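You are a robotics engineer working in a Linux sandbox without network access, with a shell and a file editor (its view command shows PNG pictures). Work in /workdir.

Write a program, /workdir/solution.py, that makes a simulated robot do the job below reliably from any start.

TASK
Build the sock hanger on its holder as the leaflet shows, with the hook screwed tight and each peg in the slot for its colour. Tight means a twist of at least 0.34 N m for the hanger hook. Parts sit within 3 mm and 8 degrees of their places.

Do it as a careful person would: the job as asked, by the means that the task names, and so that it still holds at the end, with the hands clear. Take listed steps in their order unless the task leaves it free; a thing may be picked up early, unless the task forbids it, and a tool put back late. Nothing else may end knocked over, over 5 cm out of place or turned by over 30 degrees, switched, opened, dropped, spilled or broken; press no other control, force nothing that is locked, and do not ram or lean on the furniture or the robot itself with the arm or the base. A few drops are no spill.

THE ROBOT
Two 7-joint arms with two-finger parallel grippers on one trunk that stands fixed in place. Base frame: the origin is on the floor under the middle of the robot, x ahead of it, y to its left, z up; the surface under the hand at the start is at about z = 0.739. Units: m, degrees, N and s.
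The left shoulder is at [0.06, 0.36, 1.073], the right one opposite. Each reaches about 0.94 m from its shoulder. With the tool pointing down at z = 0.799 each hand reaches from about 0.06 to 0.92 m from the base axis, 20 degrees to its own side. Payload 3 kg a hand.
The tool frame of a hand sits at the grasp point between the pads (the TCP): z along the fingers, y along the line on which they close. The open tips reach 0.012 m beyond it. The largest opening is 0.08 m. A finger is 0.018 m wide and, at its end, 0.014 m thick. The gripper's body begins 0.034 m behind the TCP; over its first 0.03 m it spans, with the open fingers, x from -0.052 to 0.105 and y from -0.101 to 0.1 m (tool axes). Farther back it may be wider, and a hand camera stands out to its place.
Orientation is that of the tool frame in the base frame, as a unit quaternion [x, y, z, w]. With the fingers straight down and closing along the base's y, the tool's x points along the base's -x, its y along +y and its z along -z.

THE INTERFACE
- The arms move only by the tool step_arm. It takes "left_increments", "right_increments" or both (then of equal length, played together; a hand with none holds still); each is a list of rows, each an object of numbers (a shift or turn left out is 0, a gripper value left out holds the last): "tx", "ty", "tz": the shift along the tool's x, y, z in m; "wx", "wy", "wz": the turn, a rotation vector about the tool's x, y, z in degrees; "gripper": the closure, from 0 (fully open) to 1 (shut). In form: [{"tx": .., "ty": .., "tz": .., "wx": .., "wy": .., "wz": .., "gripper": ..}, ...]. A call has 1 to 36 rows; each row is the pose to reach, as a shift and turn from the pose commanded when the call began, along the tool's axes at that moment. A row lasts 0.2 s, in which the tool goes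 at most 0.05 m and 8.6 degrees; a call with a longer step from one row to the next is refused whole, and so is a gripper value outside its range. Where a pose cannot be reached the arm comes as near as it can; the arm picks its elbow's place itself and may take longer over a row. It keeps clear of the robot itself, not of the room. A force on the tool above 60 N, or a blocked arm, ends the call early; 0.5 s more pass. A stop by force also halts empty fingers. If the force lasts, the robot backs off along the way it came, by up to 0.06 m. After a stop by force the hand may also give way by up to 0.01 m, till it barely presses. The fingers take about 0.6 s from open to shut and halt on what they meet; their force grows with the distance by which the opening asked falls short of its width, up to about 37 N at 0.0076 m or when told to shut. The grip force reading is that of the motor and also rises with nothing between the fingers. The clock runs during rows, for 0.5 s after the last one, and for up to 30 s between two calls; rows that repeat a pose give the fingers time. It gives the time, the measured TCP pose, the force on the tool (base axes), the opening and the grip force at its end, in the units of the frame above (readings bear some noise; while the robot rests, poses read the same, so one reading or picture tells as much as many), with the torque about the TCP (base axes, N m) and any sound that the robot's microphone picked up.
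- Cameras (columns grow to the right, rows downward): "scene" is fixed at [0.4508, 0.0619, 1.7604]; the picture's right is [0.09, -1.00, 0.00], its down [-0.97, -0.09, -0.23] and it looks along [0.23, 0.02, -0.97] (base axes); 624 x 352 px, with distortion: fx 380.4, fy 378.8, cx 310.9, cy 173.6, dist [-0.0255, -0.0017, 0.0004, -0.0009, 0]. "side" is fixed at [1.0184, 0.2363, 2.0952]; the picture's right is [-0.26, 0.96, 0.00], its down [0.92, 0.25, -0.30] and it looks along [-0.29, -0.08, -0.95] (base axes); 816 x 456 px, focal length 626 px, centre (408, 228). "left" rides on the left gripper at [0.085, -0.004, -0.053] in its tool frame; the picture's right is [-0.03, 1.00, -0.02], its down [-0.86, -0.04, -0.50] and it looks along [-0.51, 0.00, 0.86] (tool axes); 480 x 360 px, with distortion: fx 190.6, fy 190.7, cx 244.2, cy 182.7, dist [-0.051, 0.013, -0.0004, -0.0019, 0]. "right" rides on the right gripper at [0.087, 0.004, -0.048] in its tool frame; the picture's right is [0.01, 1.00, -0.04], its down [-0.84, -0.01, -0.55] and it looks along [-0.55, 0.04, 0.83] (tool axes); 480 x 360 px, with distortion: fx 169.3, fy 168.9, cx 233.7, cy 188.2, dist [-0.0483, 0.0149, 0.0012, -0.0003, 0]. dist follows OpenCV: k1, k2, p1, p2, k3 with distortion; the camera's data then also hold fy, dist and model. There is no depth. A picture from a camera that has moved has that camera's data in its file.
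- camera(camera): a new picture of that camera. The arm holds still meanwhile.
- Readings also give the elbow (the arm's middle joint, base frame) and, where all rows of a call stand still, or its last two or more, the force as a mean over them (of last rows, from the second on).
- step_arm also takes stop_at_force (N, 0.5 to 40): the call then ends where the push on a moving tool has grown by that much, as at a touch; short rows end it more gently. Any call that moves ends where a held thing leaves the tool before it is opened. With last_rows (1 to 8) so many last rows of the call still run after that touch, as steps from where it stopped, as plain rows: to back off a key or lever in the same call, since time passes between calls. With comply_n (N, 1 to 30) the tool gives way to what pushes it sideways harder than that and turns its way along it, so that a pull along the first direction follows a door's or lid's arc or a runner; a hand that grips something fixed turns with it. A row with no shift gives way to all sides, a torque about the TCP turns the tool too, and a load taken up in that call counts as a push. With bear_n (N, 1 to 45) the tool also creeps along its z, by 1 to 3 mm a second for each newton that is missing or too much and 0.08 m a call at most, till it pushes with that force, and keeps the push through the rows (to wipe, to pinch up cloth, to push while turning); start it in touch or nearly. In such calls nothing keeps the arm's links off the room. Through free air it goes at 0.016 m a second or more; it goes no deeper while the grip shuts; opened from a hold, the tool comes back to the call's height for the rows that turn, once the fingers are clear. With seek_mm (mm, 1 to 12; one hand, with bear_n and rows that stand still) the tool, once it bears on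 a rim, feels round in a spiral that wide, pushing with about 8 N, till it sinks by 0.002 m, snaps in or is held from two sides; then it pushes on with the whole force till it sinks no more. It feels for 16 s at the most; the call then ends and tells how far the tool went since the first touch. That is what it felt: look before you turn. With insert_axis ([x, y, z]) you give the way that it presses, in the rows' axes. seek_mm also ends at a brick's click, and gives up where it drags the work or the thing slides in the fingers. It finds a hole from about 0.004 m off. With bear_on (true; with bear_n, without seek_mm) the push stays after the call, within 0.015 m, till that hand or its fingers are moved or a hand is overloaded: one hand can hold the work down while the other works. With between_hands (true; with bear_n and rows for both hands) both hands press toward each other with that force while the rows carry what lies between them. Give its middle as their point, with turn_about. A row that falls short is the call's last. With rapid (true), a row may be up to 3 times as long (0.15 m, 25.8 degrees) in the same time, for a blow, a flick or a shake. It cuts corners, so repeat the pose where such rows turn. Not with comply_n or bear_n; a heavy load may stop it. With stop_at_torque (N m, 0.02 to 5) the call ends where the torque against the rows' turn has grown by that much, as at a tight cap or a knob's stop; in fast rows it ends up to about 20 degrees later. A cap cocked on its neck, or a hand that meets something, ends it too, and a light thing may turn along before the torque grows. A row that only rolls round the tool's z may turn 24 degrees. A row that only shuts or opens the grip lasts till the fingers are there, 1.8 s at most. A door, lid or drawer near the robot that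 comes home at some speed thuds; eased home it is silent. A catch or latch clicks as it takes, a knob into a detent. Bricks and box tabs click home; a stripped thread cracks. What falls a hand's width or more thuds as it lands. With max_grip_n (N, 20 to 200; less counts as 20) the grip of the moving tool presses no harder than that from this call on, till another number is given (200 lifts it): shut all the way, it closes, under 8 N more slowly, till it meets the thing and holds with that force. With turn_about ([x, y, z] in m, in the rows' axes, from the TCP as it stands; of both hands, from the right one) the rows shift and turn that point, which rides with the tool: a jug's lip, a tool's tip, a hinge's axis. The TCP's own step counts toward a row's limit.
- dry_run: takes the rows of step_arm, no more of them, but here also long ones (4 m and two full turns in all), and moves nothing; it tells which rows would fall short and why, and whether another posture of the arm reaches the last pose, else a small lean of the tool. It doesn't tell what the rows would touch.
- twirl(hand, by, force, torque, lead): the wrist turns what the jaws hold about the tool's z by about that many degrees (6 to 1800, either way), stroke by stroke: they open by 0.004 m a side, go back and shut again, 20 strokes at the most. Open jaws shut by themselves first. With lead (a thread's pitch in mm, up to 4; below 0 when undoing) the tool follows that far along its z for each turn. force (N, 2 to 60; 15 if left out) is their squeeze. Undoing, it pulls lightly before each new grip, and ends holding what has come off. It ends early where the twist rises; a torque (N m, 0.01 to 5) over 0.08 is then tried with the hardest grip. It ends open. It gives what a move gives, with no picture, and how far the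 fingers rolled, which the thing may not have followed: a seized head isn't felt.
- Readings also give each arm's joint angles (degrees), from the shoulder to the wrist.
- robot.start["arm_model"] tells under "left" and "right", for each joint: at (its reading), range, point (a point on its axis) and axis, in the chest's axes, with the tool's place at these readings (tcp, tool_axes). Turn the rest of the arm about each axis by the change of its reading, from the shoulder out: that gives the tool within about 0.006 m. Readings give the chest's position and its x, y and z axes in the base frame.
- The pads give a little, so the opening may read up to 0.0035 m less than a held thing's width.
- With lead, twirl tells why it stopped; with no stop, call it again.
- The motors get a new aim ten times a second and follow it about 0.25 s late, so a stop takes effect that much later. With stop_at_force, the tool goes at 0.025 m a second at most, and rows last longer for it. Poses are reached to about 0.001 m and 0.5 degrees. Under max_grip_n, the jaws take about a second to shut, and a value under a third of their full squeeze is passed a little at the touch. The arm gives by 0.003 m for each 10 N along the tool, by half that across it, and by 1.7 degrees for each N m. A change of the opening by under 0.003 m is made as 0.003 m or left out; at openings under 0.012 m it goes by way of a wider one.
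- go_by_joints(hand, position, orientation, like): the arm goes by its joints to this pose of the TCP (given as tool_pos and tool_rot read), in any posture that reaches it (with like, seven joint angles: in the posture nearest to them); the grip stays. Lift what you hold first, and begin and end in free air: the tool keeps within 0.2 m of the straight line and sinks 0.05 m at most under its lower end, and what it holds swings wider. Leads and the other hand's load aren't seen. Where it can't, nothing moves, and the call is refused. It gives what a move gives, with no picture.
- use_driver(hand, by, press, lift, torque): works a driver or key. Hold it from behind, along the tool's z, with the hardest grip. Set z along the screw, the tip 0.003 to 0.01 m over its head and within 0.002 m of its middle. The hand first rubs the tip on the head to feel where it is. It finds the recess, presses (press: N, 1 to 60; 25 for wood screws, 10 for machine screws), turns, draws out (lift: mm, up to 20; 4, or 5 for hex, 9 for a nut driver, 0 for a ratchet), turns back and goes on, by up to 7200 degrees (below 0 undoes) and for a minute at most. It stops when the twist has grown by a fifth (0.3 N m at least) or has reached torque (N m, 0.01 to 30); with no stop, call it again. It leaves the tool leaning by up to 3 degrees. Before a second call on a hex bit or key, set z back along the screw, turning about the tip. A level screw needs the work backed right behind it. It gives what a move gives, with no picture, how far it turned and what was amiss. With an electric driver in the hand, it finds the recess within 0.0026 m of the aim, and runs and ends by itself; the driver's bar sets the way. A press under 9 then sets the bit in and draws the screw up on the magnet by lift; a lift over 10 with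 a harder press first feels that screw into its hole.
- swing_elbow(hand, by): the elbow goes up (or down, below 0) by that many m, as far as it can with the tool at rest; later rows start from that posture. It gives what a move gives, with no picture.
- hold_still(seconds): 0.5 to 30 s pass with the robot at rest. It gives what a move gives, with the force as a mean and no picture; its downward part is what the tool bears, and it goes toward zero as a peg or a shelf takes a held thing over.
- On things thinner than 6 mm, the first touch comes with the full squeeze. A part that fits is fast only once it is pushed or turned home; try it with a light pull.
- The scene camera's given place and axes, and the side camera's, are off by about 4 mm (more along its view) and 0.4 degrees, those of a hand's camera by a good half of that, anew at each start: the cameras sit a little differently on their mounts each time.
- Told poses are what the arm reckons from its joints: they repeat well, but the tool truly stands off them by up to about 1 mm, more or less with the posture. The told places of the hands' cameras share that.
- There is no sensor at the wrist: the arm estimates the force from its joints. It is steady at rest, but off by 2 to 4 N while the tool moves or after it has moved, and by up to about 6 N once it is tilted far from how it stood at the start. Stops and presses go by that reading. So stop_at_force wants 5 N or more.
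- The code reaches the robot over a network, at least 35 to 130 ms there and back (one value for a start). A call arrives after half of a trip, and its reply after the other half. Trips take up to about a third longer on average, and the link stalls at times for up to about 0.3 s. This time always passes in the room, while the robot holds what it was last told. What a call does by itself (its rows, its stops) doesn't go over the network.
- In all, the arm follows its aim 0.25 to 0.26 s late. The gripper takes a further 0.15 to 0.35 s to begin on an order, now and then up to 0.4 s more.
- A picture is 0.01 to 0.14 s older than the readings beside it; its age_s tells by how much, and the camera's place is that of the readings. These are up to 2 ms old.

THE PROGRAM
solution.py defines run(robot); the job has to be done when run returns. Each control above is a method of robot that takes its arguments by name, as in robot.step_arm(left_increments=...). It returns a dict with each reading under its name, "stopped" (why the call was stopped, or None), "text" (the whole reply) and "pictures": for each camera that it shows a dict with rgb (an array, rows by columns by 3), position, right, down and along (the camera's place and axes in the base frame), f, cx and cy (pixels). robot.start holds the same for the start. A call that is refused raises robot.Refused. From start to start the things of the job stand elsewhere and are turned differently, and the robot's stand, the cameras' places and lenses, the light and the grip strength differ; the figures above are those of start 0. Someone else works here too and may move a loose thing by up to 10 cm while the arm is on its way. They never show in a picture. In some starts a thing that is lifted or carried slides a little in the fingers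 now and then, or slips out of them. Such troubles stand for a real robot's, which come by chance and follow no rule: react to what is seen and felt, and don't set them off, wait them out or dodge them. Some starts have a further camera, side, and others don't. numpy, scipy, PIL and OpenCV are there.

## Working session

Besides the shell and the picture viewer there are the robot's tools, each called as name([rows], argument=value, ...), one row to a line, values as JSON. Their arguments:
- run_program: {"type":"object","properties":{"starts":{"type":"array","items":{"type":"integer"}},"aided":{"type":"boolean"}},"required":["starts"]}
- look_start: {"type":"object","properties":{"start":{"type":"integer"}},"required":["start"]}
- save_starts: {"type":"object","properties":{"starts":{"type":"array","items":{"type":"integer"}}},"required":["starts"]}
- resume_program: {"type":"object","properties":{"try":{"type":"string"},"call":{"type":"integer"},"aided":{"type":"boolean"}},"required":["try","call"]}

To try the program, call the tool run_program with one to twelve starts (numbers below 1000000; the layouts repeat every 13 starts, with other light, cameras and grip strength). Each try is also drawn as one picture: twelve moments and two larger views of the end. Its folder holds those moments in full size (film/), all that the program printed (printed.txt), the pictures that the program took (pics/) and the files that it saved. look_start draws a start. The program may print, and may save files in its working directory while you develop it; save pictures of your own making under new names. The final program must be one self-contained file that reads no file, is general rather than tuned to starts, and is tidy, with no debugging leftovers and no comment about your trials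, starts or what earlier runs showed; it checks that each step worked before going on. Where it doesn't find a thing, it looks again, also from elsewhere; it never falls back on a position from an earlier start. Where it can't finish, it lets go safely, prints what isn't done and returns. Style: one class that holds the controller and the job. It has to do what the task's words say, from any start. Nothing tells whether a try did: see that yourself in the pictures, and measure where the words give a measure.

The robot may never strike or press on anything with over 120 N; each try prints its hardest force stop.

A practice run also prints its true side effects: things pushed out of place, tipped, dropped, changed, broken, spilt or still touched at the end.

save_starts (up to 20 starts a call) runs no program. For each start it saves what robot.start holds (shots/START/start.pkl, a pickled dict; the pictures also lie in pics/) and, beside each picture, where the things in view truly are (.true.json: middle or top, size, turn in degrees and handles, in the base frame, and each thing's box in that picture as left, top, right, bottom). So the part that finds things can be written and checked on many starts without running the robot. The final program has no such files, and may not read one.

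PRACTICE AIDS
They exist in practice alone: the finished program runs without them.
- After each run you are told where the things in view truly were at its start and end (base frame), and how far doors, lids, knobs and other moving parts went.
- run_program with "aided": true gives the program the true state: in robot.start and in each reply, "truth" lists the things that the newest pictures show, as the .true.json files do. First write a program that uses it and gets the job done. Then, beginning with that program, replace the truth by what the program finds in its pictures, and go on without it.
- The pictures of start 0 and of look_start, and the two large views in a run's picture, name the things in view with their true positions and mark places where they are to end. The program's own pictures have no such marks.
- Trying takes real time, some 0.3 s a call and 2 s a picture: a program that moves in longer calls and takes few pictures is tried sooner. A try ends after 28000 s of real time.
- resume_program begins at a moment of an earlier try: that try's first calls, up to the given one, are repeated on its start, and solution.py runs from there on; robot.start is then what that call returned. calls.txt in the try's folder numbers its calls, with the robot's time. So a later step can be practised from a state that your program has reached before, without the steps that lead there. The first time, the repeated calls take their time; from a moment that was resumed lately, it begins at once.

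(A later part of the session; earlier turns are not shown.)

```bash
cd /workdir && sed -n 283,662p src/p6_job.py
```

```text
                       None if pivot is None else shift(apply(trial[0].pose, pivot))) for trial in trials]
        shares = [result.share * (result.count >= fewest_edges) for result in results]
        if max(shares) > 0.55:
            for part, found in zip(body, trials[np.argmax(shares)]):
                part.pose = found.pose
        return max(shares) > 0.55

    def follow_rack(self, rack, views, guesses=None):
        """Measures a rack anew, together with its pegs, even if it has been pushed away."""
        body, freedom = self.with_pegs(rack), (3, 3, 0, 0, 0, 2)
        return self.refit(body, views, freedom, guesses) or self.refit(
            body, views, freedom, rack_guesses(body, views, self.table, self.scale, self.others(*body)), fewest_edges=70)

    def follow(self, place, views):
        """Measures anew a part that sits in its place, within the play that it has there."""
        part, tenon = place.part, self.scale * MM * SIZE.tenon_at * X
        if part.kind == "rack":
            return self.follow_rack(part, views)
        if part.kind != "arm":
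            turns = [pose_of(place) @ turn(Z, angle) for angle in (0, -2, 2)]
            return self.refit([part], views, (0.5, 0.5, 0, 0, 0, 1.5), turns)
        swings = [pose_of(place) @ shift(tenon) @ turn(Z, angle) @ shift(-tenon) for angle in range(-9, 10, 3)]
        return self.refit(self.with_pegs(part), views, (1.5, 1.5, 0, 0, 0, 2), [part.pose] + swings, tenon)

    def shows_colour(self, part, views):
        if part.kind == "peg" and part.pose[2, 2] > 0.9:
            rgb = head_colour(part, views)
            return rgb is not None and nearest_colour(rgb) == part.colour
        matches = [evidence(view, part.colour, self.table, self.scale, self.others(part)) for view in views]
        score, area = silhouette_score(part, views, matches, self.scale)
        return score > 0.2 * area

    def confirm(self, part, views):
        """Tells whether a loose part still is about where it was, and measures it anew."""
        if part.carrier is not None:
            shown = self.follow_rack(part.carrier, views)
        else:
            lean = 0 if is_upright(part) else 1
            guesses = look_alikes(part) if abs(part.pose[2, 2]) > 0.7 else None
            shown = self.refit([part], views, (4, 4, lean / 5, lean, lean, 4), guesses)
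        in_shade = part.kind == "arm" and abs(part.pose[2, 0]) > 0.9
        return shown and (in_shade or self.shows_colour(part, views))

    def search(self, part):
        """Looks for a part that isn't where it was thought to be: around there, then all over the table and behind the racks."""
        near, tried = np.r_[part.pose[:2, 3], self.table], []
        self.parts, part.carrier = self.others(part), None
        views = [self.look_at(near, 0.3, yaw) for yaw in (-70, 70)]
        for attempt in range(3):
            if attempt:
                views += self.overview(attempt - 1)
                views += [self.look_at(rack.pose[:3, 3], 0.28, side * (170 - 50 * attempt))
                          for side in (-1, 1) for rack in self.loose_parts("rack")]
            ground = cv2.dilate(self.ground, np.ones((61 + 70 * attempt,) * 2))
            lying = find_loose([part.kind], part.colour, views, self.table, self.scale, self.parts)
            places = [middle_of(found, self.scale) for found in lying]
            places += colour_spots(part.colour, views, near, ground, self.scale, self.parts)
            for place in [place for place in places if all(np.linalg.norm(place - other) > 0.04 for other in tried)][:3]:
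                close = [self.look_at(place, 0.16, yaw) for yaw in (-110, 0, 110)]
                pose = find_tumbled(part, close, place, self.table, self.scale, self.parts)
                if pose is not None:
                    part.pose = pose
                    self.take_note(part, close[-1])
                    return True
                views += close
                tried += [place] if attempt else []
        return False

    def take_note(self, part, view):
        """Adds a part that was found again; a peg may have dropped into a slot, and its own slot is as good as any."""
        self.parts = [other for other in self.parts if other.kind != "peg" or gap(other.pose, part.pose)[0] > 8 * MM]
        empty = [seat for seat in self.seats if seat.kind == "peg" and seat.part is None]
        for slot in self.rack_slots() + empty if part.kind == "peg" and part.pose[2, 2] > 0.95 else ():
            *aside, height = (inverse(pose_of(slot)) @ part.pose)[:3, 3]
            if np.linalg.norm(aside) < 8 * MM and -5 * MM < height < 50 * MM:
                part.pose, part.carrier = shift(max(height, 0) * Z) @ pose_of(slot), slot.on.part
                self.parts.append(part)
                if slot.colour == part.colour and self.sits(part, slot, view):
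                    slot.part = part
                elif slot.colour == part.colour or slot.colour is not None and height < 15 * MM:
                    raise RuntimeError(f"a {part.colour} peg is stuck halfway in a slot")
                return
        self.parts.append(part)

    # Planning

    def hanger(self):
        return [seat.part for seat in self.seats if seat.part is not None]

    def loose_parts(self, kind, colour=None):
        return [part for part in self.others(*self.hanger()) if part.kind == kind and colour in (None, part.colour)]

    def on_stud(self, part):
        return part.kind == "hook" and gap(part.pose, pose_of(self.seats[5]))[0] < 0.016

    def rack_slots(self):
        """The empty slots of the racks."""
        slots = [new_place(local, new_place(rack.pose, part=rack), self.scale * MM * SIZE.peg_length, colour=None)
                 for rack in self.parts if rack.kind == "rack" for local in rack_places(np.eye(4), self.scale)]
        return [slot for slot in slots if all(gap(pose_of(slot), other.pose)[0] > 0.015 for other in self.parts)]

    def stations(self, part, maps):
        """Places where a part can be put down to be taken anew, each with a way round for it."""
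        places = []
        if part.kind != "peg" or part.pose[2, 2] < 0.9:
            spots = map(new_place, free_spots(part, maps, self.ground, self.holder.pose[:3, 3], self.scale))
            places += [(spot, way) for spot in spots for way in ways_down(part, spot.local, self.scale)]
        if part.kind == "peg":
            places += product(self.rack_slots(), ways_in("peg"))
        return places

    def way_out(self, part, others):
        """The shift that gets a part out from under the others, or None."""
        if part.carrier is not None:
            return 0 * Z
        roofs, walls = (relief([other for other in others if other.kind not in kinds], self.table, self.scale)[0]
                        for kinds in (["holder"], ["hub", "arm", "hook"]))
        return way_free(part, self.scale, roofs, walls, self.holder.pose[:3, 3])

    def taking_costs(self, part, grips, others=None):
        """Costs by hand and grip of taking a part from among the others."""
        others = others or self.others(part)
        way = self.way_out(part, others)
        if way is None:
            return np.full((len(HANDS), len(grips.poses)), np.inf)
        poses = [shift(share * way) @ part.pose for share in np.linspace(0, 1, 5 if way.any() else 1)]
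        costs = holding_costs(poses, grips, relief(others, self.table, self.scale)).max(0) + REGRIP_COST * way.any()
        costs[[hand not in self.free_hands for hand in HANDS]] = np.inf
        for failed in self.failed_moves:
            if failed.part is part:
                costs[HANDS.index(failed.hand)] += [3 * (gap(grip, failed.grip)[1] < 8) for grip in grips.poses]
        return costs

    def plan(self, part, seats, aside=False):
        """For each seat, the part's next move on its cheapest way there.

        With aside, that move ends on a spot that will stay clear of the hanger.
        """
        grips, maps = firm_grips(part.kind, self.scale), self.surroundings(part)
        start = self.taking_costs(part, grips)
        ends = [[(seat, way) for way in ways_in(part.kind)] for seat in seats]
        goals = [ending_costs(ways, grips, maps) + fitting_costs(part.kind, ways, grips) for ways in ends]
        moves = [cheapest_move(part, grips, ways, start + costs + (np.inf if aside else 0)) for ways, costs in zip(ends, goals)]
        if max(move.cost for move in moves) < 2 * REGRIP_COST or self.on_stud(part):
            return moves
        if aside:
            maps = relief(self.others(part) + [stand_in(seat) for seat in self.seats[:5]], self.table, self.scale)
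        stops = self.stations(part, maps)
        stop_costs = ending_costs(stops, grips, maps)
        onward = np.array([onward_costs(costs, stops, stop_costs) for costs in goals])[..., None, None]
        moves = [cheapest_move(part, grips, stops, start + stop_costs + rest, move) for move, rest in zip(moves, onward)]
        if min(move.cost for move in moves) < ROUGH_COST or part.carrier is not None:
            return moves
        grips = rough_grips(part, self.scale, self.surroundings(part)[0])
        best = np.argsort(self.taking_costs(part, grips).min(0))[:60]
        grips = grip_set(*(values[best] for values in vars(grips).values()))
        totals = self.taking_costs(part, grips) + ending_costs(stops, grips, maps) + ROUGH_COST / 2
        totals[[place.on is not None or tilt_between(place.local @ way, part.pose) > 3 for place, way in stops]] = np.inf
        return [cheapest_move(part, grips, stops, totals + rest.clip(0, ROUGH_COST), move) for move, rest in zip(moves, onward)]

    def hemmed_in_by(self, seat):
        """The loose parts that will be hard to take once a seat is filled."""
        def is_hemmed_in(part):
            grips = firm_grips(part.kind, self.scale)
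            before, after = (self.taking_costs(part, grips, self.others(part) + more).min() for more in ([], [stand_in(seat)]))
            return after >= before + 5

        return [part for part in self.loose_parts("arm") + self.loose_parts("hook")
                if seat.kind in ("hub", "arm") and gap(part.pose, pose_of(seat))[0] < 0.28 and is_hemmed_in(part)]

    def make_room(self, stuck):
        """The move that takes a part off again because the hanger hems a loose one in, or None."""
        filled = [seat for seat in self.seats if seat.part is not None]
        on_top = [seat for seat in filled if not any(other.on is seat or other.kind == "hook" for other in filled)]
        for part in stuck if on_top else ():
            rest = self.others(part, *self.hanger())
            grips = rough_grips(part, self.scale, relief(rest, self.table, self.scale)[0])
            now, cleared = (self.taking_costs(part, grips, others).min(initial=np.inf) for others in (None, rest))
            if now > cleared + 5:
                seat = min(on_top, key=lambda seat: gap(seat.part.pose, part.pose)[0])
                seat.part.carrier = seat.on.part
                move = self.plan(seat.part, [seat], aside=True)[0]
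                if np.isfinite(move.cost):
                    seat.part = None
                    return move
                seat.part.carrier = None
        return None

    def plan_slide(self, rack, goal):
        """The move that slides a rack to a pose under the tips of the open fingers."""
        grips = firm_grips("rack", self.scale)
        poses = [blend(rack.pose, goal, share) for share in np.linspace(0, 1, 6)]
        costs = holding_costs(poses, grips, self.surroundings(*self.with_pegs(rack))).max(0)
        return cheapest_move(rack, grips, [(new_place(goal), np.eye(4))], costs[None])

    def clearing_slide(self, part):
        """The slide that gains the most room between a rack and a part that lies near it, or None."""
        options = [(gain, rack, way) for rack in self.loose_parts("rack") for gain, way in ways_off(
            rack, middle_of(part, self.scale), self.scale, self.surroundings(*self.with_pegs(rack))[2], self.ground)]
        for _, rack, way in sorted(options, key=lambda option: -option[0]):
            move = self.plan_slide(rack, shift(way) @ rack.pose)
            if np.isfinite(move.cost):
                return move
        return None

    def next_move(self, seats):
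        """The move to make for a step's empty seats, with the loose parts shared out among them, or None."""
        wanted = self.loose_parts(seats[0].kind, seats[0].colour)
        in_the_way = [self.hemmed_in_by(seat) for seat in seats]
        options = [self.plan(part, seats) for part in wanted]
        costs = np.reshape([[min(move.cost, 1000) for move in row] for row in options], (-1, len(seats)))
        if move := self.make_room([part for part, row in zip(wanted, costs) if row.min() == 1000]):
            return move
        allowed = [(i, j) for i, j in np.argwhere(costs < 1000) if all(part is wanted[i] for part in in_the_way[j])]
        shared_out = [pair for pair in zip(*linear_sum_assignment(costs)) if pair in allowed and costs[pair] < ROUGH_COST / 2]
        if allowed:
            i, j = max(shared_out, key=costs.item) if shared_out else min(allowed, key=costs.item)
            return options[i][j]
        moves = [move for part in self.parts if any(part is other for other in sum(in_the_way, [])) for move in
                 self.plan(part, [seat for seat in self.seats if seat.kind == part.kind and seat.part is None], aside=True)]
        moves = [move for move in moves if np.isfinite(move.cost)] or [options[i][j] for i, j in np.argwhere(costs < 1000)]
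        return min(moves, key=lambda move: move.cost, default=None)

    # Handling parts

    def holding(self):
        return self.opening(self.load.hand) > 2.5 * MM

    def reach_for(self, hand, target, opening):
        """Brings the open fingers down round a part; tells whether nothing was in their way."""
        self.grip(hand, opening)
        if self.go(hand, shift(0.04 * Z) @ target, 0.02):
            self.go(hand, target, 5 * MM, stop_at_force=9)
        return gap(self.tool(hand), target)[0] < 3 * MM

    def pick(self, move):
        """Takes the part; gives None if it has to be planned for anew, else whether it is held."""
        hand, part, planned = move.hand, move.part, move.part.pose @ move.grip
        above = self.hover(hand, planned, 0.06)
        if self.travel(hand, above, FULL_OPENING) and not self.confirm(part, [self.look(hand)]):
            if not self.confirm(part, [self.look_at(middle_of(part, self.scale), 0.2, yaw) for yaw in (-45, 45)]):
                self.search(part)
                return None
            self.travel(hand, above, FULL_OPENING)
        if not self.arrived(hand, above):
            return False
        target, way = part.pose @ move.grip, self.way_out(part, self.others(part))
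        distance, angle = gap(planned, target)
        cramped = np.isinf(pose_costs(hand, target[None], move.opening, self.surroundings(part))[0])
        if way is None or angle > 20 or cramped and (distance > MM or angle > 1):
            return None
        if self.reach_for(hand, target, move.opening):
            self.grip(hand, 0.0)
            self.load = Record(move=move, part=part, hand=hand, in_tool=inverse(move.grip), way_out=way)
            if self.holding() and (move.rough or abs(self.opening(hand) - move.width) < 3.5 * MM):
                return True
        self.let_go(move)
        return False

    def lift_out(self, move):
        hand, part = move.hand, move.part
        if self.load.way_out.any():
            self.go(hand, shift(DRAG_HEIGHT * Z) @ self.aims[hand], 5 * MM, stop_at_force=6)
            self.go(hand, shift(self.load.way_out) @ self.aims[hand], 5 * MM, stop_at_force=10)
        self.go(hand, shift((0.025 if part.carrier is None else 0.085) * Z) @ self.aims[hand], 0.012)
        part.carrier = None

    def aim(self, move):
        """Brings the load over its place by a picture that shows both; gives the tool's end pose, or None."""
        hand, part, place = move.hand, move.part, move.place
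        above = shift((0.03 if place.on is None else place.depth + 8 * MM) * Z)
        target = pose_of(place) @ move.way @ inverse(self.load.in_tool)
        for _ in range(3):
            if not (self.holding() and self.travel(hand, above @ target) and self.holding()):
                return None
            if place.on is None:
                return target
            view = self.look(hand)
            if part.kind != "peg":
                self.load.in_tool = measure_held(part, view, self.scale, self.others(part))
            self.follow(place.on, [view])
            before, target = target, pose_of(place) @ move.way @ inverse(self.load.in_tool)
            distance, angle = gap(before, target)
            if distance < 4 * MM and angle < 3:
                break
            nearly_in = shift((3 * MM + place.depth / 6) * Z) @ target
            if np.isinf(pose_costs(hand, nearly_in[None], move.opening, self.surroundings(part))[0]):
                return None
        self.play(hand, route(hand, self.aims[hand], above @ target, 5 * MM) + [above @ target])
        return target if self.holding() else None

    def insert_peg(self, move, target):
        """Lowers a peg into a slot, trying a little to each side while it lands on the rim.

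        Once in, it stays: drawing it out of the push fit would lift the hanger.
        """
        hand, slot = move.hand, pose_of(move.place)
        for aside in PROBES:
            tried = shift(slot[:3, :2] @ aside) @ target
            entry, rim = (shift((height - move.way[2, 3]) * Z) @ tried for height in (PUSH_FIT_LENGTH, move.place.depth))
            if aside.any():
                self.play(hand, [shift(6 * MM * Z) @ pose for pose in (self.aims[hand], self.aims[hand], rim, rim)])
            self.go(hand, entry, 5 * MM, stop_at_force=7)
            if self.height_over(hand, rim) < -4 * MM:
                if self.holding():
                    short, in_arm = shift(min(move.way[2, 3], 4 * MM) * Z), move.place.on.part.kind == "arm"
                    firm = self.bear_down(hand, short @ tried, PUSH_FIT_FORCE if in_arm else 15)
                    move.place.wants_push = in_arm and not (firm and self.height_over(hand, tried) < 4 * MM)
                return True
            if not self.holding():
                break
        return False

    def insert(self, move, target):
        """Lowers the load into its place, feeling for the way where it catches; tells whether it went in."""
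        hand, place = move.hand, move.place
        if place.on is None:
            self.press(hand, target)
            return self.holding()
        if move.part.kind == "peg":
            return self.insert_peg(move, target)
        if move.part.kind == "hook":
            target = shift((place.depth - MM) * Z) @ target
        return self.work_in(hand, target) and self.holding()

    def deliver(self, move):
        """Puts the load in its place, aiming anew each time that it misses; tells whether it is in."""
        for _ in range(3):
            target = self.aim(move)
            if target is None:
                return False
            if self.insert(move, target):
                return True
            self.go(move.hand, shift((move.place.depth + 8 * MM) * Z) @ self.aims[move.hand], 0.012)
        return False

    def put_aside(self, move):
        """Changes a move so that it puts the load down to be taken anew, and does so; tells whether it is down."""
        maps = self.surroundings(move.part)
        stops = self.stations(move.part, maps)
        tools = np.reshape([pose_of(place) @ way @ inverse(self.load.in_tool) for place, way in stops], (-1, 4, 4))
        costs = pose_costs(move.hand, shift(3 * MM * Z) @ tools, move.opening, maps)
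        while self.holding() and np.isfinite(costs).any():
            best = costs.argmin()
            move.place, move.way = stops[best]
            if self.deliver(move):
                return True
            costs[np.linalg.norm((tools - tools[best])[:, :3, 3], axis=1) < 0.04] = np.inf
        return False

    def let_go(self, move):
        self.load = None
        if self.opening(move.hand) < move.opening - 2 * MM:
            self.grip(move.hand, max(move.opening, self.opening(move.hand) + 8 * MM))
        self.go(move.hand, self.hover(move.hand, self.aims[move.hand], 0.045), 0.015)

    def twist(self, hand):
        return self.reading[hand + "_wrist_torque"][2]

    def tighten(self, hand, tools, idle_twist):
        """Turns the held hook through poses a degree apart, a few at a time; tells whether the twist rose to tight."""
        while tools and self.holding():
            twists = []
            while not twists or len(twists) < 3 and np.mean(twists) > TIGHT_TWIST:
                self.go(hand, tools[0], stop_at_torque=2 * TIGHT_TWIST)
                twists.append(self.twist(hand) - idle_twist)
            if np.mean(twists) > TIGHT_TWIST:
                return True
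            tools = tools[1 if twists[0] > TIGHT_TWIST / 3 else 4:]
        return False

    def screw(self, move):
        """Runs the hook down the stud in half turns, letting go of its ring to go back; tells whether it is tight."""
        hand, hook, seat, idle_twists = move.hand, move.part, pose_of(move.place), [self.twist(move.hand)]
        pose = shift([*seat[:2, 3], hook.pose[2, 3]]) @ turn(Z, heading(hook.pose[:3, 0]))
        grip, caught = inverse(pose) @ self.aims[hand], False
        for stroke in range(22):
            by = max(SIDES[hand] * posture(hand, pose @ grip).roll + 100, 10)
            turns = [pose @ turn(Z, -angle) @ shift(-self.scale * THREAD_LEAD * angle / 360 * Z) for angle in range(int(by))]
            tools = [shift(-MM * Z) @ turned @ grip for turned in turns]
```

run_program(starts=[124,125,126,127,128,129,130,131,132,133,134,135])

```text
start 124: the program ran to its end; ended at 1266 s after 789 calls; force stops 0; side effects: none; picture: runs/045_start124/film.png
truly, at the start (base frame, m): hanger hub middle [0.537, 0.441, 0.758], turned -81.0 degrees; hanger arm middle [0.792, 0.353, 0.744], turned -4.0 degrees; hanger arm middle [0.716, 0.426, 0.744], turned 21.0 degrees; hanger arm middle [0.641, 0.146, 0.744], turned 40.0 degrees; hanger arm middle [0.871, 0.477, 0.744], turned -28.0 degrees; hanger peg middle [0.616, -0.078, 0.779], turned 108.0 degrees; hanger peg middle [0.643, -0.159, 0.779], turned 108.0 degrees; hanger peg middle [0.773, -0.113, 0.779], turned 92.0 degrees; hanger peg middle [0.672, -0.104, 0.779], turned 108.0 degrees; hanger peg middle [0.776, -0.156, 0.779], turned 94.0 degrees; hanger peg middle [0.629, -0.118, 0.779], turned 108.0 degrees; hanger peg middle [0.818, -0.11, 0.779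], turned -87.0 degrees; hanger peg middle [0.77, -0.07, 0.779], turned 95.0 degrees; hanger peg middle [0.686, -0.145, 0.779], turned 108.0 degrees; hanger peg middle [0.815, -0.067, 0.779], turned -88.0 degrees; hanger peg middle [0.659, -0.063, 0.779], turned 108.0 degrees
truly, at the end (base frame, m): hanger hub middle [0.741, 0.117, 0.809], turned -129.0 degrees; hanger arm middle [0.792, 0.18, 0.81], turned 51.0 degrees; hanger arm middle [0.69, 0.054, 0.81], turned -128.0 degrees; hanger arm middle [0.678, 0.166, 0.81], turned 142.0 degrees; hanger arm middle [0.804, 0.067, 0.81], turned -38.0 degrees; hanger peg middle [0.786, 0.081, 0.792], turned 145.0 degrees; hanger peg middle [0.695, 0.153, 0.792], turned 142.0 degrees; hanger peg middle [0.704, 0.072, 0.792], turned 48.0 degrees; hanger peg middle [0.778, 0.162, 0.792], turned -128.0 degrees; hanger peg middle [0.684, 0.047, 0.792], turned 51.0 degrees; hanger peg middle [0.797, 0.187, 0.792], turned 52.0 degrees; hanger peg middle [0.67, 0.172, 0.792], turned -41.0 degrees; hanger peg middle [0.811, 0.061, 0.792], turned 143.0 degrees; hanger peg middle [0.836, 0.042, 0.792], turned 142.0 degrees; hanger peg middle [0.645, 0.192, 0.792], turned -41.0 degrees; hanger peg middle [0.818, 0.212, 0.792], turned 52.0 degrees

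start 125: the program ran to its end; ended at 1542 s after 985 calls; force stops 0; side effects: none; picture: runs/045_start125/film.png
truly, at the start (base frame, m): hanger hub middle [0.654, 0.255, 0.775], turned -6.0 degrees; hanger arm middle [0.545, 0.13, 0.76], turned 96.0 degrees; hanger arm middle [0.575, 0.397, 0.76], turned -35.0 degrees; hanger arm middle [0.844, 0.493, 0.76], turned -129.0 degrees; hanger arm middle [0.819, 0.221, 0.76], turned -140.0 degrees; hanger peg middle [0.651, -0.129, 0.796], turned 105.0 degrees; hanger peg middle [0.695, -0.118, 0.796], turned 105.0 degrees; hanger peg middle [0.789, -0.058, 0.796], turned 89.0 degrees; hanger peg middle [0.673, -0.034, 0.796], turned 105.0 degrees; hanger peg middle [0.788, -0.102, 0.796], turned 89.0 degrees; hanger peg middle [0.684, -0.076, 0.796], turned 105.0 degrees; hanger peg middle [0.834, -0.016, 0.796], turned 89.0 degrees; hanger peg middle [0.833, -0.102, 0.796], turned 89.0 degrees; hanger peg middle [0.64, -0.087, 0.796], turned -73.0 degrees; hanger peg middle [0.789, -0.015, 0.796], turned 89.0 degrees; hanger peg middle [0.629, -0.046, 0.796], turned 105.0 degrees
truly, at the end (base frame, m): hanger hub middle [0.701, 0.163, 0.826], turned -39.0 degrees; hanger arm middle [0.638, 0.213, 0.827], turned 142.0 degrees; hanger arm middle [0.765, 0.112, 0.827], turned -38.0 degrees; hanger arm middle [0.651, 0.1, 0.827], turned -129.0 degrees; hanger arm middle [0.752, 0.226, 0.827], turned 51.0 degrees; hanger peg middle [0.747, 0.126, 0.808], turned 142.0 degrees; hanger peg middle [0.738, 0.208, 0.808], turned 49.0 degrees; hanger peg middle [0.665, 0.117, 0.808], turned 51.0 degrees; hanger peg middle [0.656, 0.199, 0.808], turned -39.0 degrees; hanger peg middle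 [0.645, 0.093, 0.808], turned 51.0 degrees; hanger peg middle [0.772, 0.106, 0.808], turned -38.0 degrees; hanger peg middle [0.758, 0.233, 0.808], turned 51.0 degrees; hanger peg middle [0.631, 0.219, 0.808], turned 144.0 degrees; hanger peg middle [0.606, 0.239, 0.808], turned -36.0 degrees; hanger peg middle [0.798, 0.086, 0.808], turned 142.0 degrees; hanger peg middle [0.778, 0.259, 0.808], turned 50.0 degrees

start 126: the program ran to its end; ended at 2293 s after 1330 calls; force stops 0; side effects: sh peg6 on the floor; picture: runs/045_start126/film.png
truly, at the start (base frame, m): hanger hub middle [0.9, 0.151, 0.756], turned 5.0 degrees; hanger arm middle [0.772, 0.18, 0.742], turned -43.0 degrees; hanger arm middle [0.605, -0.141, 0.742], turned 42.0 degrees; hanger arm middle [0.859, -0.046, 0.742], turned -89.0 degrees; hanger arm middle [0.752, -0.178, 0.742], turned 65.0 degrees; hanger peg middle [0.563, -0.265, 0.777], turned 94.0 degrees; hanger peg middle [0.613, -0.348, 0.777], turned -85.0 degrees; hanger peg middle [0.803, -0.385, 0.777], turned 80.0 degrees; hanger peg middle [0.608, -0.263, 0.777], turned 93.0 degrees; hanger peg middle [0.81, -0.343, 0.777], turned -102.0 degrees; hanger peg middle [0.566, -0.308, 0.777], turned 94.0 degrees; hanger peg middle [0.862, -0.309, 0.777], turned 80.0 degrees; hanger peg middle [0.854, -0.351, 0.777], turned 80.0 degrees; hanger peg middle [0.61, -0.305, 0.777], turned 94.0 degrees; hanger peg middle [0.847, -0.393, 0.777], turned 80.0 degrees; hanger peg middle [0.569, -0.351, 0.777], turned 94.0 degrees
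truly, at the end (base frame, m): hanger hub middle [0.702, -0.099, 0.806], turned 127.0 degrees; hanger arm middle [0.65, -0.038, 0.808], turned 131.0 degrees; hanger arm middle [0.64, -0.149, 0.808], turned -141.0 degrees; hanger arm middle [0.75, -0.162, 0.808], turned -52.0 degrees; hanger arm middle [0.765, -0.05, 0.808], turned 38.0 degrees; hanger peg middle [0.657, -0.135, 0.789], turned 39.0 degrees; hanger peg middle [0.664, -0.054, 0.789], turned 133.0 degrees; hanger peg middle [0.747, -0.064, 0.789], turned 38.0 degrees; hanger peg middle [0.737, -0.144, 0.789], turned -53.0 degrees; hanger peg middle [0.756, -0.169, 0.789], turned -54.0 degrees; hanger peg middle [0.242, -0.075, -0.002], turned -113.0 degrees; hanger peg middle [0.772, -0.044, 0.789], turned 38.0 degrees; hanger peg middle [0.644, -0.031, 0.789], turned 131.0 degrees; hanger peg middle [0.612, -0.305, 0.777], turned 94.0 degrees; hanger peg middle [0.846, -0.393, 0.777], turned 80.0 degrees; hanger peg middle [0.57, -0.351, 0.777], turned 94.0 degrees
The hanger isn't finished: no blue peg can be brought to its seat. Parts not in place: blue peg of arm 3, red peg of arm 1, red peg of arm 2, red peg of arm 3, red peg of arm 4.

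start 127: the program ran to its end; ended at 1401 s after 865 calls; force stops 0; side effects: none; picture: runs/045_start127/film.png
truly, at the start (base frame, m): hanger hub middle [0.759, 0.237, 0.773], turned 10.0 degrees; hanger arm middle [0.634, 0.24, 0.758], turned 73.0 degrees; hanger arm middle [0.918, 0.14, 0.758], turned 96.0 degrees; hanger arm middle [0.622, 0.109, 0.758], turned 176.0 degrees; hanger arm middle [0.834, 0.042, 0.758], turned -32.0 degrees; hanger peg middle [0.624, -0.279, 0.794], turned -97.0 degrees; hanger peg middle [0.621, -0.323, 0.794], turned 86.0 degrees; hanger peg middle [0.766, -0.317, 0.794], turned 60.0 degrees; hanger peg middle [0.67, -0.282, 0.794], turned 86.0 degrees; hanger peg middle [0.788, -0.279, 0.794], turned 60.0 degrees; hanger peg middle [0.664, -0.37, 0.794], turned 86.0 degrees; hanger peg middle [0.81, -0.241, 0.794], turned 60.0 degrees; hanger peg middle [0.85, -0.264, 0.794], turned 60.0 degrees; hanger peg middle [0.667, -0.326, 0.794], turned 86.0 degrees; hanger peg middle [0.806, -0.34, 0.794], turned 60.0 degrees; hanger peg middle [0.618, -0.367, 0.794], turned 89.0 degrees
truly, at the end (base frame, m): hanger hub middle [0.734, -0.033, 0.825], turned 41.0 degrees; hanger arm middle [0.796, 0.021, 0.826], turned 41.0 degrees; hanger arm middle [0.679, 0.029, 0.826], turned 131.0 degrees; hanger arm middle [0.788, -0.096, 0.826], turned -49.0 degrees; hanger arm middle [0.671, -0.087, 0.826], turned -139.0 degrees; hanger peg middle [0.779, 0.006, 0.807], turned -138.0 degrees; hanger peg middle [0.695, 0.012, 0.807], turned 131.0 degrees; hanger peg middle [0.689, -0.072, 0.807], turned -139.0 degrees; hanger peg middle [0.773, -0.078, 0.807], turned -45.0 degrees; hanger peg middle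 [0.664, -0.094, 0.807], turned 41.0 degrees; hanger peg middle [0.794, -0.103, 0.807], turned 132.0 degrees; hanger peg middle [0.673, 0.037, 0.807], turned -49.0 degrees; hanger peg middle [0.803, 0.027, 0.807], turned 43.0 degrees; hanger peg middle [0.828, 0.049, 0.807], turned -140.0 degrees; hanger peg middle [0.639, -0.115, 0.807], turned 41.0 degrees; hanger peg middle [0.816, -0.127, 0.807], turned 134.0 degrees

start 128: the program ran to its end; ended at 1677 s after 1007 calls; force stops 0; side effects: none; picture: runs/045_start128/film.png
truly, at the start (base frame, m): hanger hub middle [0.889, 0.288, 0.766], turned 89.0 degrees; hanger arm middle [0.682, -0.068, 0.751], turned 44.0 degrees; hanger arm middle [0.688, 0.132, 0.751], turned -95.0 degrees; hanger arm middle [0.871, -0.064, 0.751], turned 18.0 degrees; hanger arm middle [0.588, 0.045, 0.751], turned -90.0 degrees; hanger peg middle [0.593, -0.258, 0.787], turned 74.0 degrees; hanger peg middle [0.625, -0.312, 0.787], turned 74.0 degrees; hanger peg middle [0.815, -0.384, 0.787], turned 59.0 degrees; hanger peg middle [0.637, -0.27, 0.787], turned 74.0 degrees; hanger peg middle [0.754, -0.398, 0.787], turned 59.0 degrees; hanger peg middle [0.581, -0.299, 0.787], turned 74.0 degrees; hanger peg middle [0.798, -0.323, 0.787], turned 59.0 degrees; hanger peg middle [0.776, -0.36, 0.787], turned 59.0 degrees; hanger peg middle [0.613, -0.354, 0.787], turned 74.0 degrees; hanger peg middle [0.793, -0.421, 0.787], turned 59.0 degrees; hanger peg middle [0.569, -0.341, 0.787], turned 74.0 degrees
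truly, at the end (base frame, m): hanger hub middle [0.73, -0.073, 0.817], turned 43.0 degrees; hanger arm middle [0.675, -0.013, 0.818], turned 132.0 degrees; hanger arm middle [0.67, -0.128, 0.818], turned -137.0 degrees; hanger arm middle [0.784, -0.134, 0.818], turned -48.0 degrees; hanger arm middle [0.789, -0.017, 0.818], turned 43.0 degrees; hanger peg middle [0.687, -0.113, 0.799], turned 43.0 degrees; hanger peg middle [0.769, -0.117, 0.799], turned -48.0 degrees; hanger peg middle [0.773, -0.033, 0.799], turned 43.0 degrees; hanger peg middle [0.69, -0.029, 0.799], turned 132.0 degrees; hanger peg middle [0.796, -0.011, 0.799], turned -137.0 degrees; hanger peg middle [0.663, -0.134, 0.799], turned 43.0 degrees; hanger peg middle [0.791, -0.141, 0.799], turned 132.0 degrees; hanger peg middle [0.668, -0.006, 0.799], turned -48.0 degrees; hanger peg middle [0.812, -0.165, 0.799], turned 133.0 degrees; hanger peg middle [0.64, -0.156, 0.799], turned 42.0 degrees; hanger peg middle [0.647, 0.018, 0.799], turned -47.0 degrees

start 129: the program ran to its end; ended at 1280 s after 800 calls; force stops 0; side effects: none; picture: runs/045_start129/film.png
truly, at the start (base frame, m): hanger hub middle [0.783, -0.118, 0.763], turned 97.0 degrees; hanger arm middle [0.596, 0.189, 0.747], turned -89.0 degrees; hanger arm middle [0.901, 0.244, 0.747], turned 146.0 degrees; hanger arm middle [0.883, 0.369, 0.747], turned -156.0 degrees; hanger arm middle [0.672, -0.065, 0.747], turned 121.0 degrees; hanger peg middle [0.813, -0.317, 0.785], turned 96.0 degrees; hanger peg middle [0.679, -0.314, 0.785], turned 93.0 degrees; hanger peg middle [0.854, -0.223, 0.785], turned 98.0 degrees; hanger peg middle [0.806, -0.226, 0.785], turned 96.0 degrees; hanger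 peg middle [0.676, -0.268, 0.785], turned 92.0 degrees; hanger peg middle [0.681, -0.359, 0.785], turned 93.0 degrees; hanger peg middle [0.86, -0.313, 0.785], turned 94.0 degrees; hanger peg middle [0.726, -0.311, 0.785], turned -83.0 degrees; hanger peg middle [0.729, -0.356, 0.785], turned 93.0 degrees; hanger peg middle [0.857, -0.268, 0.785], turned 94.0 degrees; hanger peg middle [0.81, -0.272, 0.785], turned -86.0 degrees
truly, at the end (base frame, m): hanger hub middle [0.763, -0.01, 0.816], turned 139.0 degrees; hanger arm middle [0.819, 0.054, 0.817], turned 49.0 degrees; hanger arm middle [0.7, 0.047, 0.817], turned 138.0 degrees; hanger arm middle [0.705, -0.073, 0.817], turned -132.0 degrees; hanger arm middle [0.826, -0.066, 0.817], turned -42.0 degrees; hanger peg middle [0.721, -0.055, 0.798], turned -129.0 degrees; hanger peg middle [0.803, 0.036, 0.798], turned 49.0 degrees; hanger peg middle [0.808, -0.05, 0.798], turned 142.0 degrees; hanger peg middle [0.717, 0.031, 0.798], turned 139.0 degrees; hanger peg middle [0.825, 0.061, 0.798], turned 47.0 degrees; hanger peg middle [0.699, -0.08, 0.798], turned 48.0 degrees; hanger peg middle [0.833, -0.073, 0.798], turned 138.0 degrees; hanger peg middle [0.693, 0.054, 0.798], turned 141.0 degrees; hanger peg middle [0.847, 0.086, 0.798], turned -131.0 degrees; hanger peg middle [0.858, -0.095, 0.798], turned 138.0 degrees; hanger peg middle [0.668, 0.077, 0.798], turned 138.0 degrees

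start 130: the program ran to its end; ended at 1222 s after 752 calls; force stops 0; side effects: none; picture: runs/045_start130/film.png
truly, at the start (base frame, m): hanger hub middle [0.749, 0.234, 0.765], turned -135.0 degrees; hanger arm middle [0.534, 0.34, 0.75], turned -63.0 degrees; hanger arm middle [0.686, 0.351, 0.75], turned -71.0 degrees; hanger arm middle [0.811, 0.422, 0.75], turned -56.0 degrees; hanger arm middle [0.625, 0.178, 0.75], turned 76.0 degrees; hanger peg middle [0.604, -0.134, 0.786], turned 95.0 degrees; hanger peg middle [0.652, -0.173, 0.786], turned 95.0 degrees; hanger peg middle [0.814, -0.14, 0.786], turned 97.0 degrees; hanger peg middle [0.645, -0.087, 0.786], turned -86.0 degrees; hanger peg middle [0.853, -0.091, 0.786], turned 97.0 degrees; hanger peg middle [0.6, -0.091, 0.786], turned 95.0 degrees; hanger peg middle [0.803, -0.054, 0.786], turned 97.0 degrees; hanger peg middle [0.859, -0.134, 0.786], turned 97.0 degrees; hanger peg middle [0.649, -0.13, 0.786], turned 95.0 degrees; hanger peg middle [0.848, -0.048, 0.786], turned -79.0 degrees; hanger peg middle [0.608, -0.177, 0.786], turned 92.0 degrees
truly, at the end (base frame, m): hanger hub middle [0.705, 0.101, 0.815], turned 140.0 degrees; hanger arm middle [0.767, 0.05, 0.817], turned -39.0 degrees; hanger arm middle [0.642, 0.152, 0.817], turned 141.0 degrees; hanger arm middle [0.653, 0.039, 0.817], turned -130.0 degrees; hanger arm middle [0.757, 0.163, 0.817], turned 50.0 degrees; hanger peg middle [0.742, 0.146, 0.798], turned -130.0 degrees; hanger peg middle [0.749, 0.064, 0.798], turned 141.0 degrees; hanger peg middle [0.66, 0.138, 0.798], turned 142.0 degrees; hanger peg middle [0.667, 0.057, 0.798], turned -131.0 degrees; hanger peg middle [0.774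, 0.044, 0.798], turned 140.0 degrees; hanger peg middle [0.763, 0.17, 0.798], turned 50.0 degrees; hanger peg middle [0.635, 0.158, 0.798], turned 141.0 degrees; hanger peg middle [0.647, 0.032, 0.798], turned 50.0 degrees; hanger peg middle [0.784, 0.194, 0.798], turned 50.0 degrees; hanger peg middle [0.799, 0.024, 0.798], turned -36.0 degrees; hanger peg middle [0.611, 0.178, 0.798], turned 138.0 degrees

start 131: the program ran to its end; ended at 1459 s after 895 calls; force stops 0; side effects: none; picture: runs/045_start131/film.png
truly, at the start (base frame, m): hanger hub middle [0.57, 0.006, 0.759], turned -115.0 degrees; hanger arm middle [0.604, 0.226, 0.744], turned 10.0 degrees; hanger arm middle [0.73, 0.341, 0.744], turned -104.0 degrees; hanger arm middle [0.593, 0.365, 0.744], turned 54.0 degrees; hanger arm middle [0.758, 0.108, 0.744], turned -86.0 degrees; hanger peg middle [0.629, -0.137, 0.781], turned 108.0 degrees; hanger peg middle [0.702, -0.208, 0.781], turned 108.0 degrees; hanger peg middle [0.784, -0.134, 0.781], turned 104.0 degrees; hanger peg middle [0.657, -0.223, 0.781], turned 108.0 degrees; hanger peg middle [0.806, -0.221, 0.781], turned 104.0 degrees; hanger peg middle [0.643, -0.18, 0.781], turned 108.0 degrees; hanger peg middle [0.84, -0.166, 0.781], turned 104.0 degrees; hanger peg middle [0.795, -0.178, 0.781], turned 104.0 degrees; hanger peg middle [0.688, -0.165, 0.781], turned 108.0 degrees; hanger peg middle [0.83, -0.123, 0.781], turned 104.0 degrees; hanger peg middle [0.674, -0.123, 0.781], turned 108.0 degrees
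truly, at the end (base frame, m): hanger hub middle [0.713, 0.038, 0.812], turned 139.0 degrees; hanger arm middle [0.649, 0.093, 0.814], turned 139.0 degrees; hanger arm middle [0.776, -0.017, 0.814], turned -41.0 degrees; hanger arm middle [0.768, 0.102, 0.814], turned 50.0 degrees; hanger arm middle [0.658, -0.025, 0.814], turned -131.0 degrees; hanger peg middle [0.753, 0.084, 0.794], turned -132.0 degrees; hanger peg middle [0.673, -0.007, 0.794], turned -131.0 degrees; hanger peg middle [0.759, -0.001, 0.794], turned 139.0 degrees; hanger peg middle [0.667, 0.078, 0.794], turned -41.0 degrees; hanger peg middle [0.652, -0.032, 0.794], turned 52.0 degrees; hanger peg middle [0.774, 0.109, 0.794], turned 50.0 degrees; hanger peg middle [0.783, -0.023, 0.794], turned 139.0 degrees; hanger peg middle [0.642, 0.1, 0.794], turned -40.0 degrees; hanger peg middle [0.617, 0.121, 0.794], turned 139.0 degrees; hanger peg middle [0.63, -0.057, 0.794], turned -131.0 degrees; hanger peg middle [0.796, 0.135, 0.794], turned 49.0 degrees

start 132: the program ran to its end; ended at 1572 s after 1029 calls; force stops 0; side effects: none; picture: runs/045_start132/film.png
truly, at the start (base frame, m): hanger hub middle [0.924, 0.542, 0.763], turned 104.0 degrees; hanger arm middle [0.65, 0.357, 0.748], turned 82.0 degrees; hanger arm middle [0.772, 0.506, 0.748], turned -87.0 degrees; hanger arm middle [0.576, 0.253, 0.748], turned -40.0 degrees; hanger arm middle [0.702, 0.337, 0.748], turned 81.0 degrees; hanger peg middle [0.588, -0.095, 0.784], turned 95.0 degrees; hanger peg middle [0.637, -0.135, 0.784], turned 95.0 degrees; hanger peg middle [0.751, -0.102, 0.784], turned 57.0 degrees; hanger peg middle [0.634, -0.091, 0.784], turned 95.0 degrees; hanger peg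 middle [0.813, -0.09, 0.784], turned 57.0 degrees; hanger peg middle [0.592, -0.139, 0.784], turned 93.0 degrees; hanger peg middle [0.789, -0.126, 0.784], turned -123.0 degrees; hanger peg middle [0.765, -0.163, 0.784], turned 57.0 degrees; hanger peg middle [0.641, -0.178, 0.784], turned 95.0 degrees; hanger peg middle [0.727, -0.138, 0.784], turned 57.0 degrees; hanger peg middle [0.596, -0.182, 0.784], turned 95.0 degrees
truly, at the end (base frame, m): hanger hub middle [0.724, 0.164, 0.814], turned 50.0 degrees; hanger arm middle [0.662, 0.217, 0.815], turned 140.0 degrees; hanger arm middle [0.787, 0.112, 0.815], turned -40.0 degrees; hanger arm middle [0.672, 0.102, 0.815], turned -130.0 degrees; hanger arm middle [0.777, 0.226, 0.815], turned 50.0 degrees; hanger peg middle [0.679, 0.202, 0.796], turned -40.0 degrees; hanger peg middle [0.769, 0.126, 0.796], turned 141.0 degrees; hanger peg middle [0.686, 0.12, 0.796], turned 53.0 degrees; hanger peg middle [0.762, 0.209, 0.796], turned -131.0 degrees; hanger peg middle [0.794, 0.106, 0.796], turned -40.0 degrees; hanger peg middle [0.783, 0.233, 0.796], turned 48.0 degrees; hanger peg middle [0.666, 0.095, 0.796], turned -131.0 degrees; hanger peg middle [0.655, 0.223, 0.796], turned 139.0 degrees; hanger peg middle [0.818, 0.085, 0.796], turned 137.0 degrees; hanger peg middle [0.645, 0.071, 0.796], turned 50.0 degrees; hanger peg middle [0.804, 0.257, 0.796], turned 50.0 degrees

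start 133: the program ran to its end; ended at 1282 s after 756 calls; force stops 0; side effects: none; picture: runs/045_start133/film.png
truly, at the start (base frame, m): hanger hub middle [0.835, 0.515, 0.758], turned -158.0 degrees; hanger arm middle [0.884, 0.251, 0.742], turned -165.0 degrees; hanger arm middle [0.635, 0.142, 0.742], turned 175.0 degrees; hanger arm middle [0.669, 0.292, 0.742], turned 12.0 degrees; hanger arm middle [0.784, 0.345, 0.742], turned -76.0 degrees; hanger peg middle [0.603, -0.166, 0.78], turned 74.0 degrees; hanger peg middle [0.624, -0.265, 0.78], turned 74.0 degrees; hanger peg middle [0.804, -0.192, 0.78], turned 59.0 degrees; hanger peg middle [0.636, -0.222, 0.78], turned 74.0 degrees; hanger peg middle [0.781, -0.23, 0.78], turned -119.0 degrees; hanger peg middle [0.591, -0.209, 0.78], turned 74.0 degrees; hanger peg middle [0.828, -0.153, 0.78], turned 59.0 degrees; hanger peg middle [0.821, -0.255, 0.78], turned 59.0 degrees; hanger peg middle [0.648, -0.178, 0.78], turned 74.0 degrees; hanger peg middle [0.868, -0.178, 0.78], turned 59.0 degrees; hanger peg middle [0.578, -0.252, 0.78], turned 74.0 degrees
truly, at the end (base frame, m): hanger hub middle [0.72, 0.073, 0.811], turned 134.0 degrees; hanger arm middle [0.662, 0.135, 0.812], turned 133.0 degrees; hanger arm middle [0.78, 0.132, 0.812], turned 44.0 degrees; hanger arm middle [0.779, 0.013, 0.812], turned -46.0 degrees; hanger arm middle [0.659, 0.015, 0.812], turned -136.0 degrees; hanger peg middle [0.763, 0.116, 0.792], turned -136.0 degrees; hanger peg middle [0.678, 0.118, 0.792], turned 133.0 degrees; hanger peg middle [0.762, 0.03, 0.792], turned 134.0 degrees; hanger peg middle [0.676, 0.032, 0.793], turned -137.0 degrees; hanger peg middle [0.785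, 0.006, 0.792], turned -43.0 degrees; hanger peg middle [0.787, 0.139, 0.792], turned 44.0 degrees; hanger peg middle [0.656, 0.142, 0.793], turned -47.0 degrees; hanger peg middle [0.652, 0.008, 0.792], turned 43.0 degrees; hanger peg middle [0.811, 0.162, 0.792], turned 44.0 degrees; hanger peg middle [0.809, -0.018, 0.793], turned 134.0 degrees; hanger peg middle [0.633, 0.166, 0.793], turned -46.0 degrees

start 134: the program ran to its end; ended at 1259 s after 776 calls; force stops 0; side effects: none; picture: runs/045_start134/film.png
truly, at the start (base frame, m): hanger hub middle [0.623, 0.379, 0.761], turned 153.0 degrees; hanger arm middle [0.55, 0.267, 0.746], turned 84.0 degrees; hanger arm middle [0.728, 0.228, 0.746], turned -125.0 degrees; hanger arm middle [0.766, 0.1, 0.746], turned -83.0 degrees; hanger arm middle [0.819, 0.314, 0.746], turned -85.0 degrees; hanger peg middle [0.662, -0.227, 0.782], turned 78.0 degrees; hanger peg middle [0.688, -0.323, 0.782], turned -105.0 degrees; hanger peg middle [0.811, -0.234, 0.782], turned 75.0 degrees; hanger peg middle [0.707, -0.237, 0.782], turned -99.0 degrees; hanger peg middle [0.822, -0.192, 0.782], turned 75.0 degrees; hanger peg middle [0.653, -0.27, 0.782], turned 78.0 degrees; hanger peg middle [0.834, -0.149, 0.782], turned 75.0 degrees; hanger peg middle [0.866, -0.204, 0.782], turned 75.0 degrees; hanger peg middle [0.697, -0.28, 0.782], turned 78.0 degrees; hanger peg middle [0.878, -0.161, 0.782], turned 75.0 degrees; hanger peg middle [0.643, -0.313, 0.782], turned 78.0 degrees
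truly, at the end (base frame, m): hanger hub middle [0.73, 0.031, 0.813], turned 50.0 degrees; hanger arm middle [0.668, 0.084, 0.814], turned 140.0 degrees; hanger arm middle [0.678, -0.032, 0.814], turned -130.0 degrees; hanger arm middle [0.792, -0.023, 0.814], turned -41.0 degrees; hanger arm middle [0.784, 0.093, 0.814], turned 49.0 degrees; hanger peg middle [0.769, 0.076, 0.795], turned 50.0 degrees; hanger peg middle [0.693, -0.014, 0.795], turned -130.0 degrees; hanger peg middle [0.686, 0.069, 0.795], turned 143.0 degrees; hanger peg middle [0.775, -0.008, 0.795], turned 140.0 degrees; hanger peg middle [0.8, -0.029, 0.795], turned 140.0 degrees; hanger peg middle [0.79, 0.1, 0.795], turned 49.0 degrees; hanger peg middle [0.661, 0.09, 0.795], turned 140.0 degrees; hanger peg middle [0.672, -0.039, 0.795], turned 50.0 degrees; hanger peg middle [0.636, 0.111, 0.795], turned -41.0 degrees; hanger peg middle [0.824, -0.05, 0.795], turned 140.0 degrees; hanger peg middle [0.651, -0.064, 0.795], turned 50.0 degrees

start 135: the program ran to its end; ended at 1368 s after 832 calls; force stops 0; side effects: none; picture: runs/045_start135/film.png
truly, at the start (base frame, m): hanger hub middle [0.625, 0.166, 0.772], turned -43.0 degrees; hanger arm middle [0.65, 0.345, 0.758], turned 62.0 degrees; hanger arm middle [0.822, 0.326, 0.758], turned -178.0 degrees; hanger arm middle [0.742, 0.128, 0.758], turned -79.0 degrees; hanger arm middle [0.788, 0.279, 0.758], turned 0.0 degrees; hanger peg middle [0.656, -0.166, 0.793], turned -95.0 degrees; hanger peg middle [0.693, -0.255, 0.793], turned 85.0 degrees; hanger peg middle [0.824, -0.264, 0.793], turned 99.0 degrees; hanger peg middle [0.701, -0.17, 0.793], turned 87.0 degrees; hanger peg middle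 [0.787, -0.313, 0.793], turned 99.0 degrees; hanger peg middle [0.652, -0.208, 0.793], turned 85.0 degrees; hanger peg middle [0.781, -0.271, 0.793], turned 99.0 degrees; hanger peg middle [0.831, -0.306, 0.793], turned -80.0 degrees; hanger peg middle [0.697, -0.213, 0.793], turned 85.0 degrees; hanger peg middle [0.774, -0.229, 0.793], turned 99.0 degrees; hanger peg middle [0.648, -0.251, 0.793], turned 85.0 degrees
truly, at the end (base frame, m): hanger hub middle [0.741, 0.002, 0.822], turned -46.0 degrees; hanger arm middle [0.799, 0.056, 0.824], turned 43.0 degrees; hanger arm middle [0.687, 0.06, 0.824], turned 133.0 degrees; hanger arm middle [0.795, -0.056, 0.824], turned -47.0 degrees; hanger arm middle [0.683, -0.053, 0.824], turned -137.0 degrees; hanger peg middle [0.783, 0.041, 0.805], turned 43.0 degrees; hanger peg middle [0.702, 0.043, 0.805], turned 134.0 degrees; hanger peg middle [0.78, -0.04, 0.805], turned -46.0 degrees; hanger peg middle [0.699, -0.038, 0.805], turned 44.0 degrees; hanger peg middle [0.676, -0.059, 0.805], turned 43.0 degrees; hanger peg middle [0.805, 0.062, 0.805], turned 44.0 degrees; hanger peg middle [0.68, 0.066, 0.805], turned -47.0 degrees; hanger peg middle [0.802, -0.063, 0.805], turned -47.0 degrees; hanger peg middle [0.823, -0.086, 0.805], turned 133.0 degrees; hanger peg middle [0.659, 0.089, 0.805], turned -47.0 degrees; hanger peg middle [0.828, 0.084, 0.805], turned 45.0 degrees
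```

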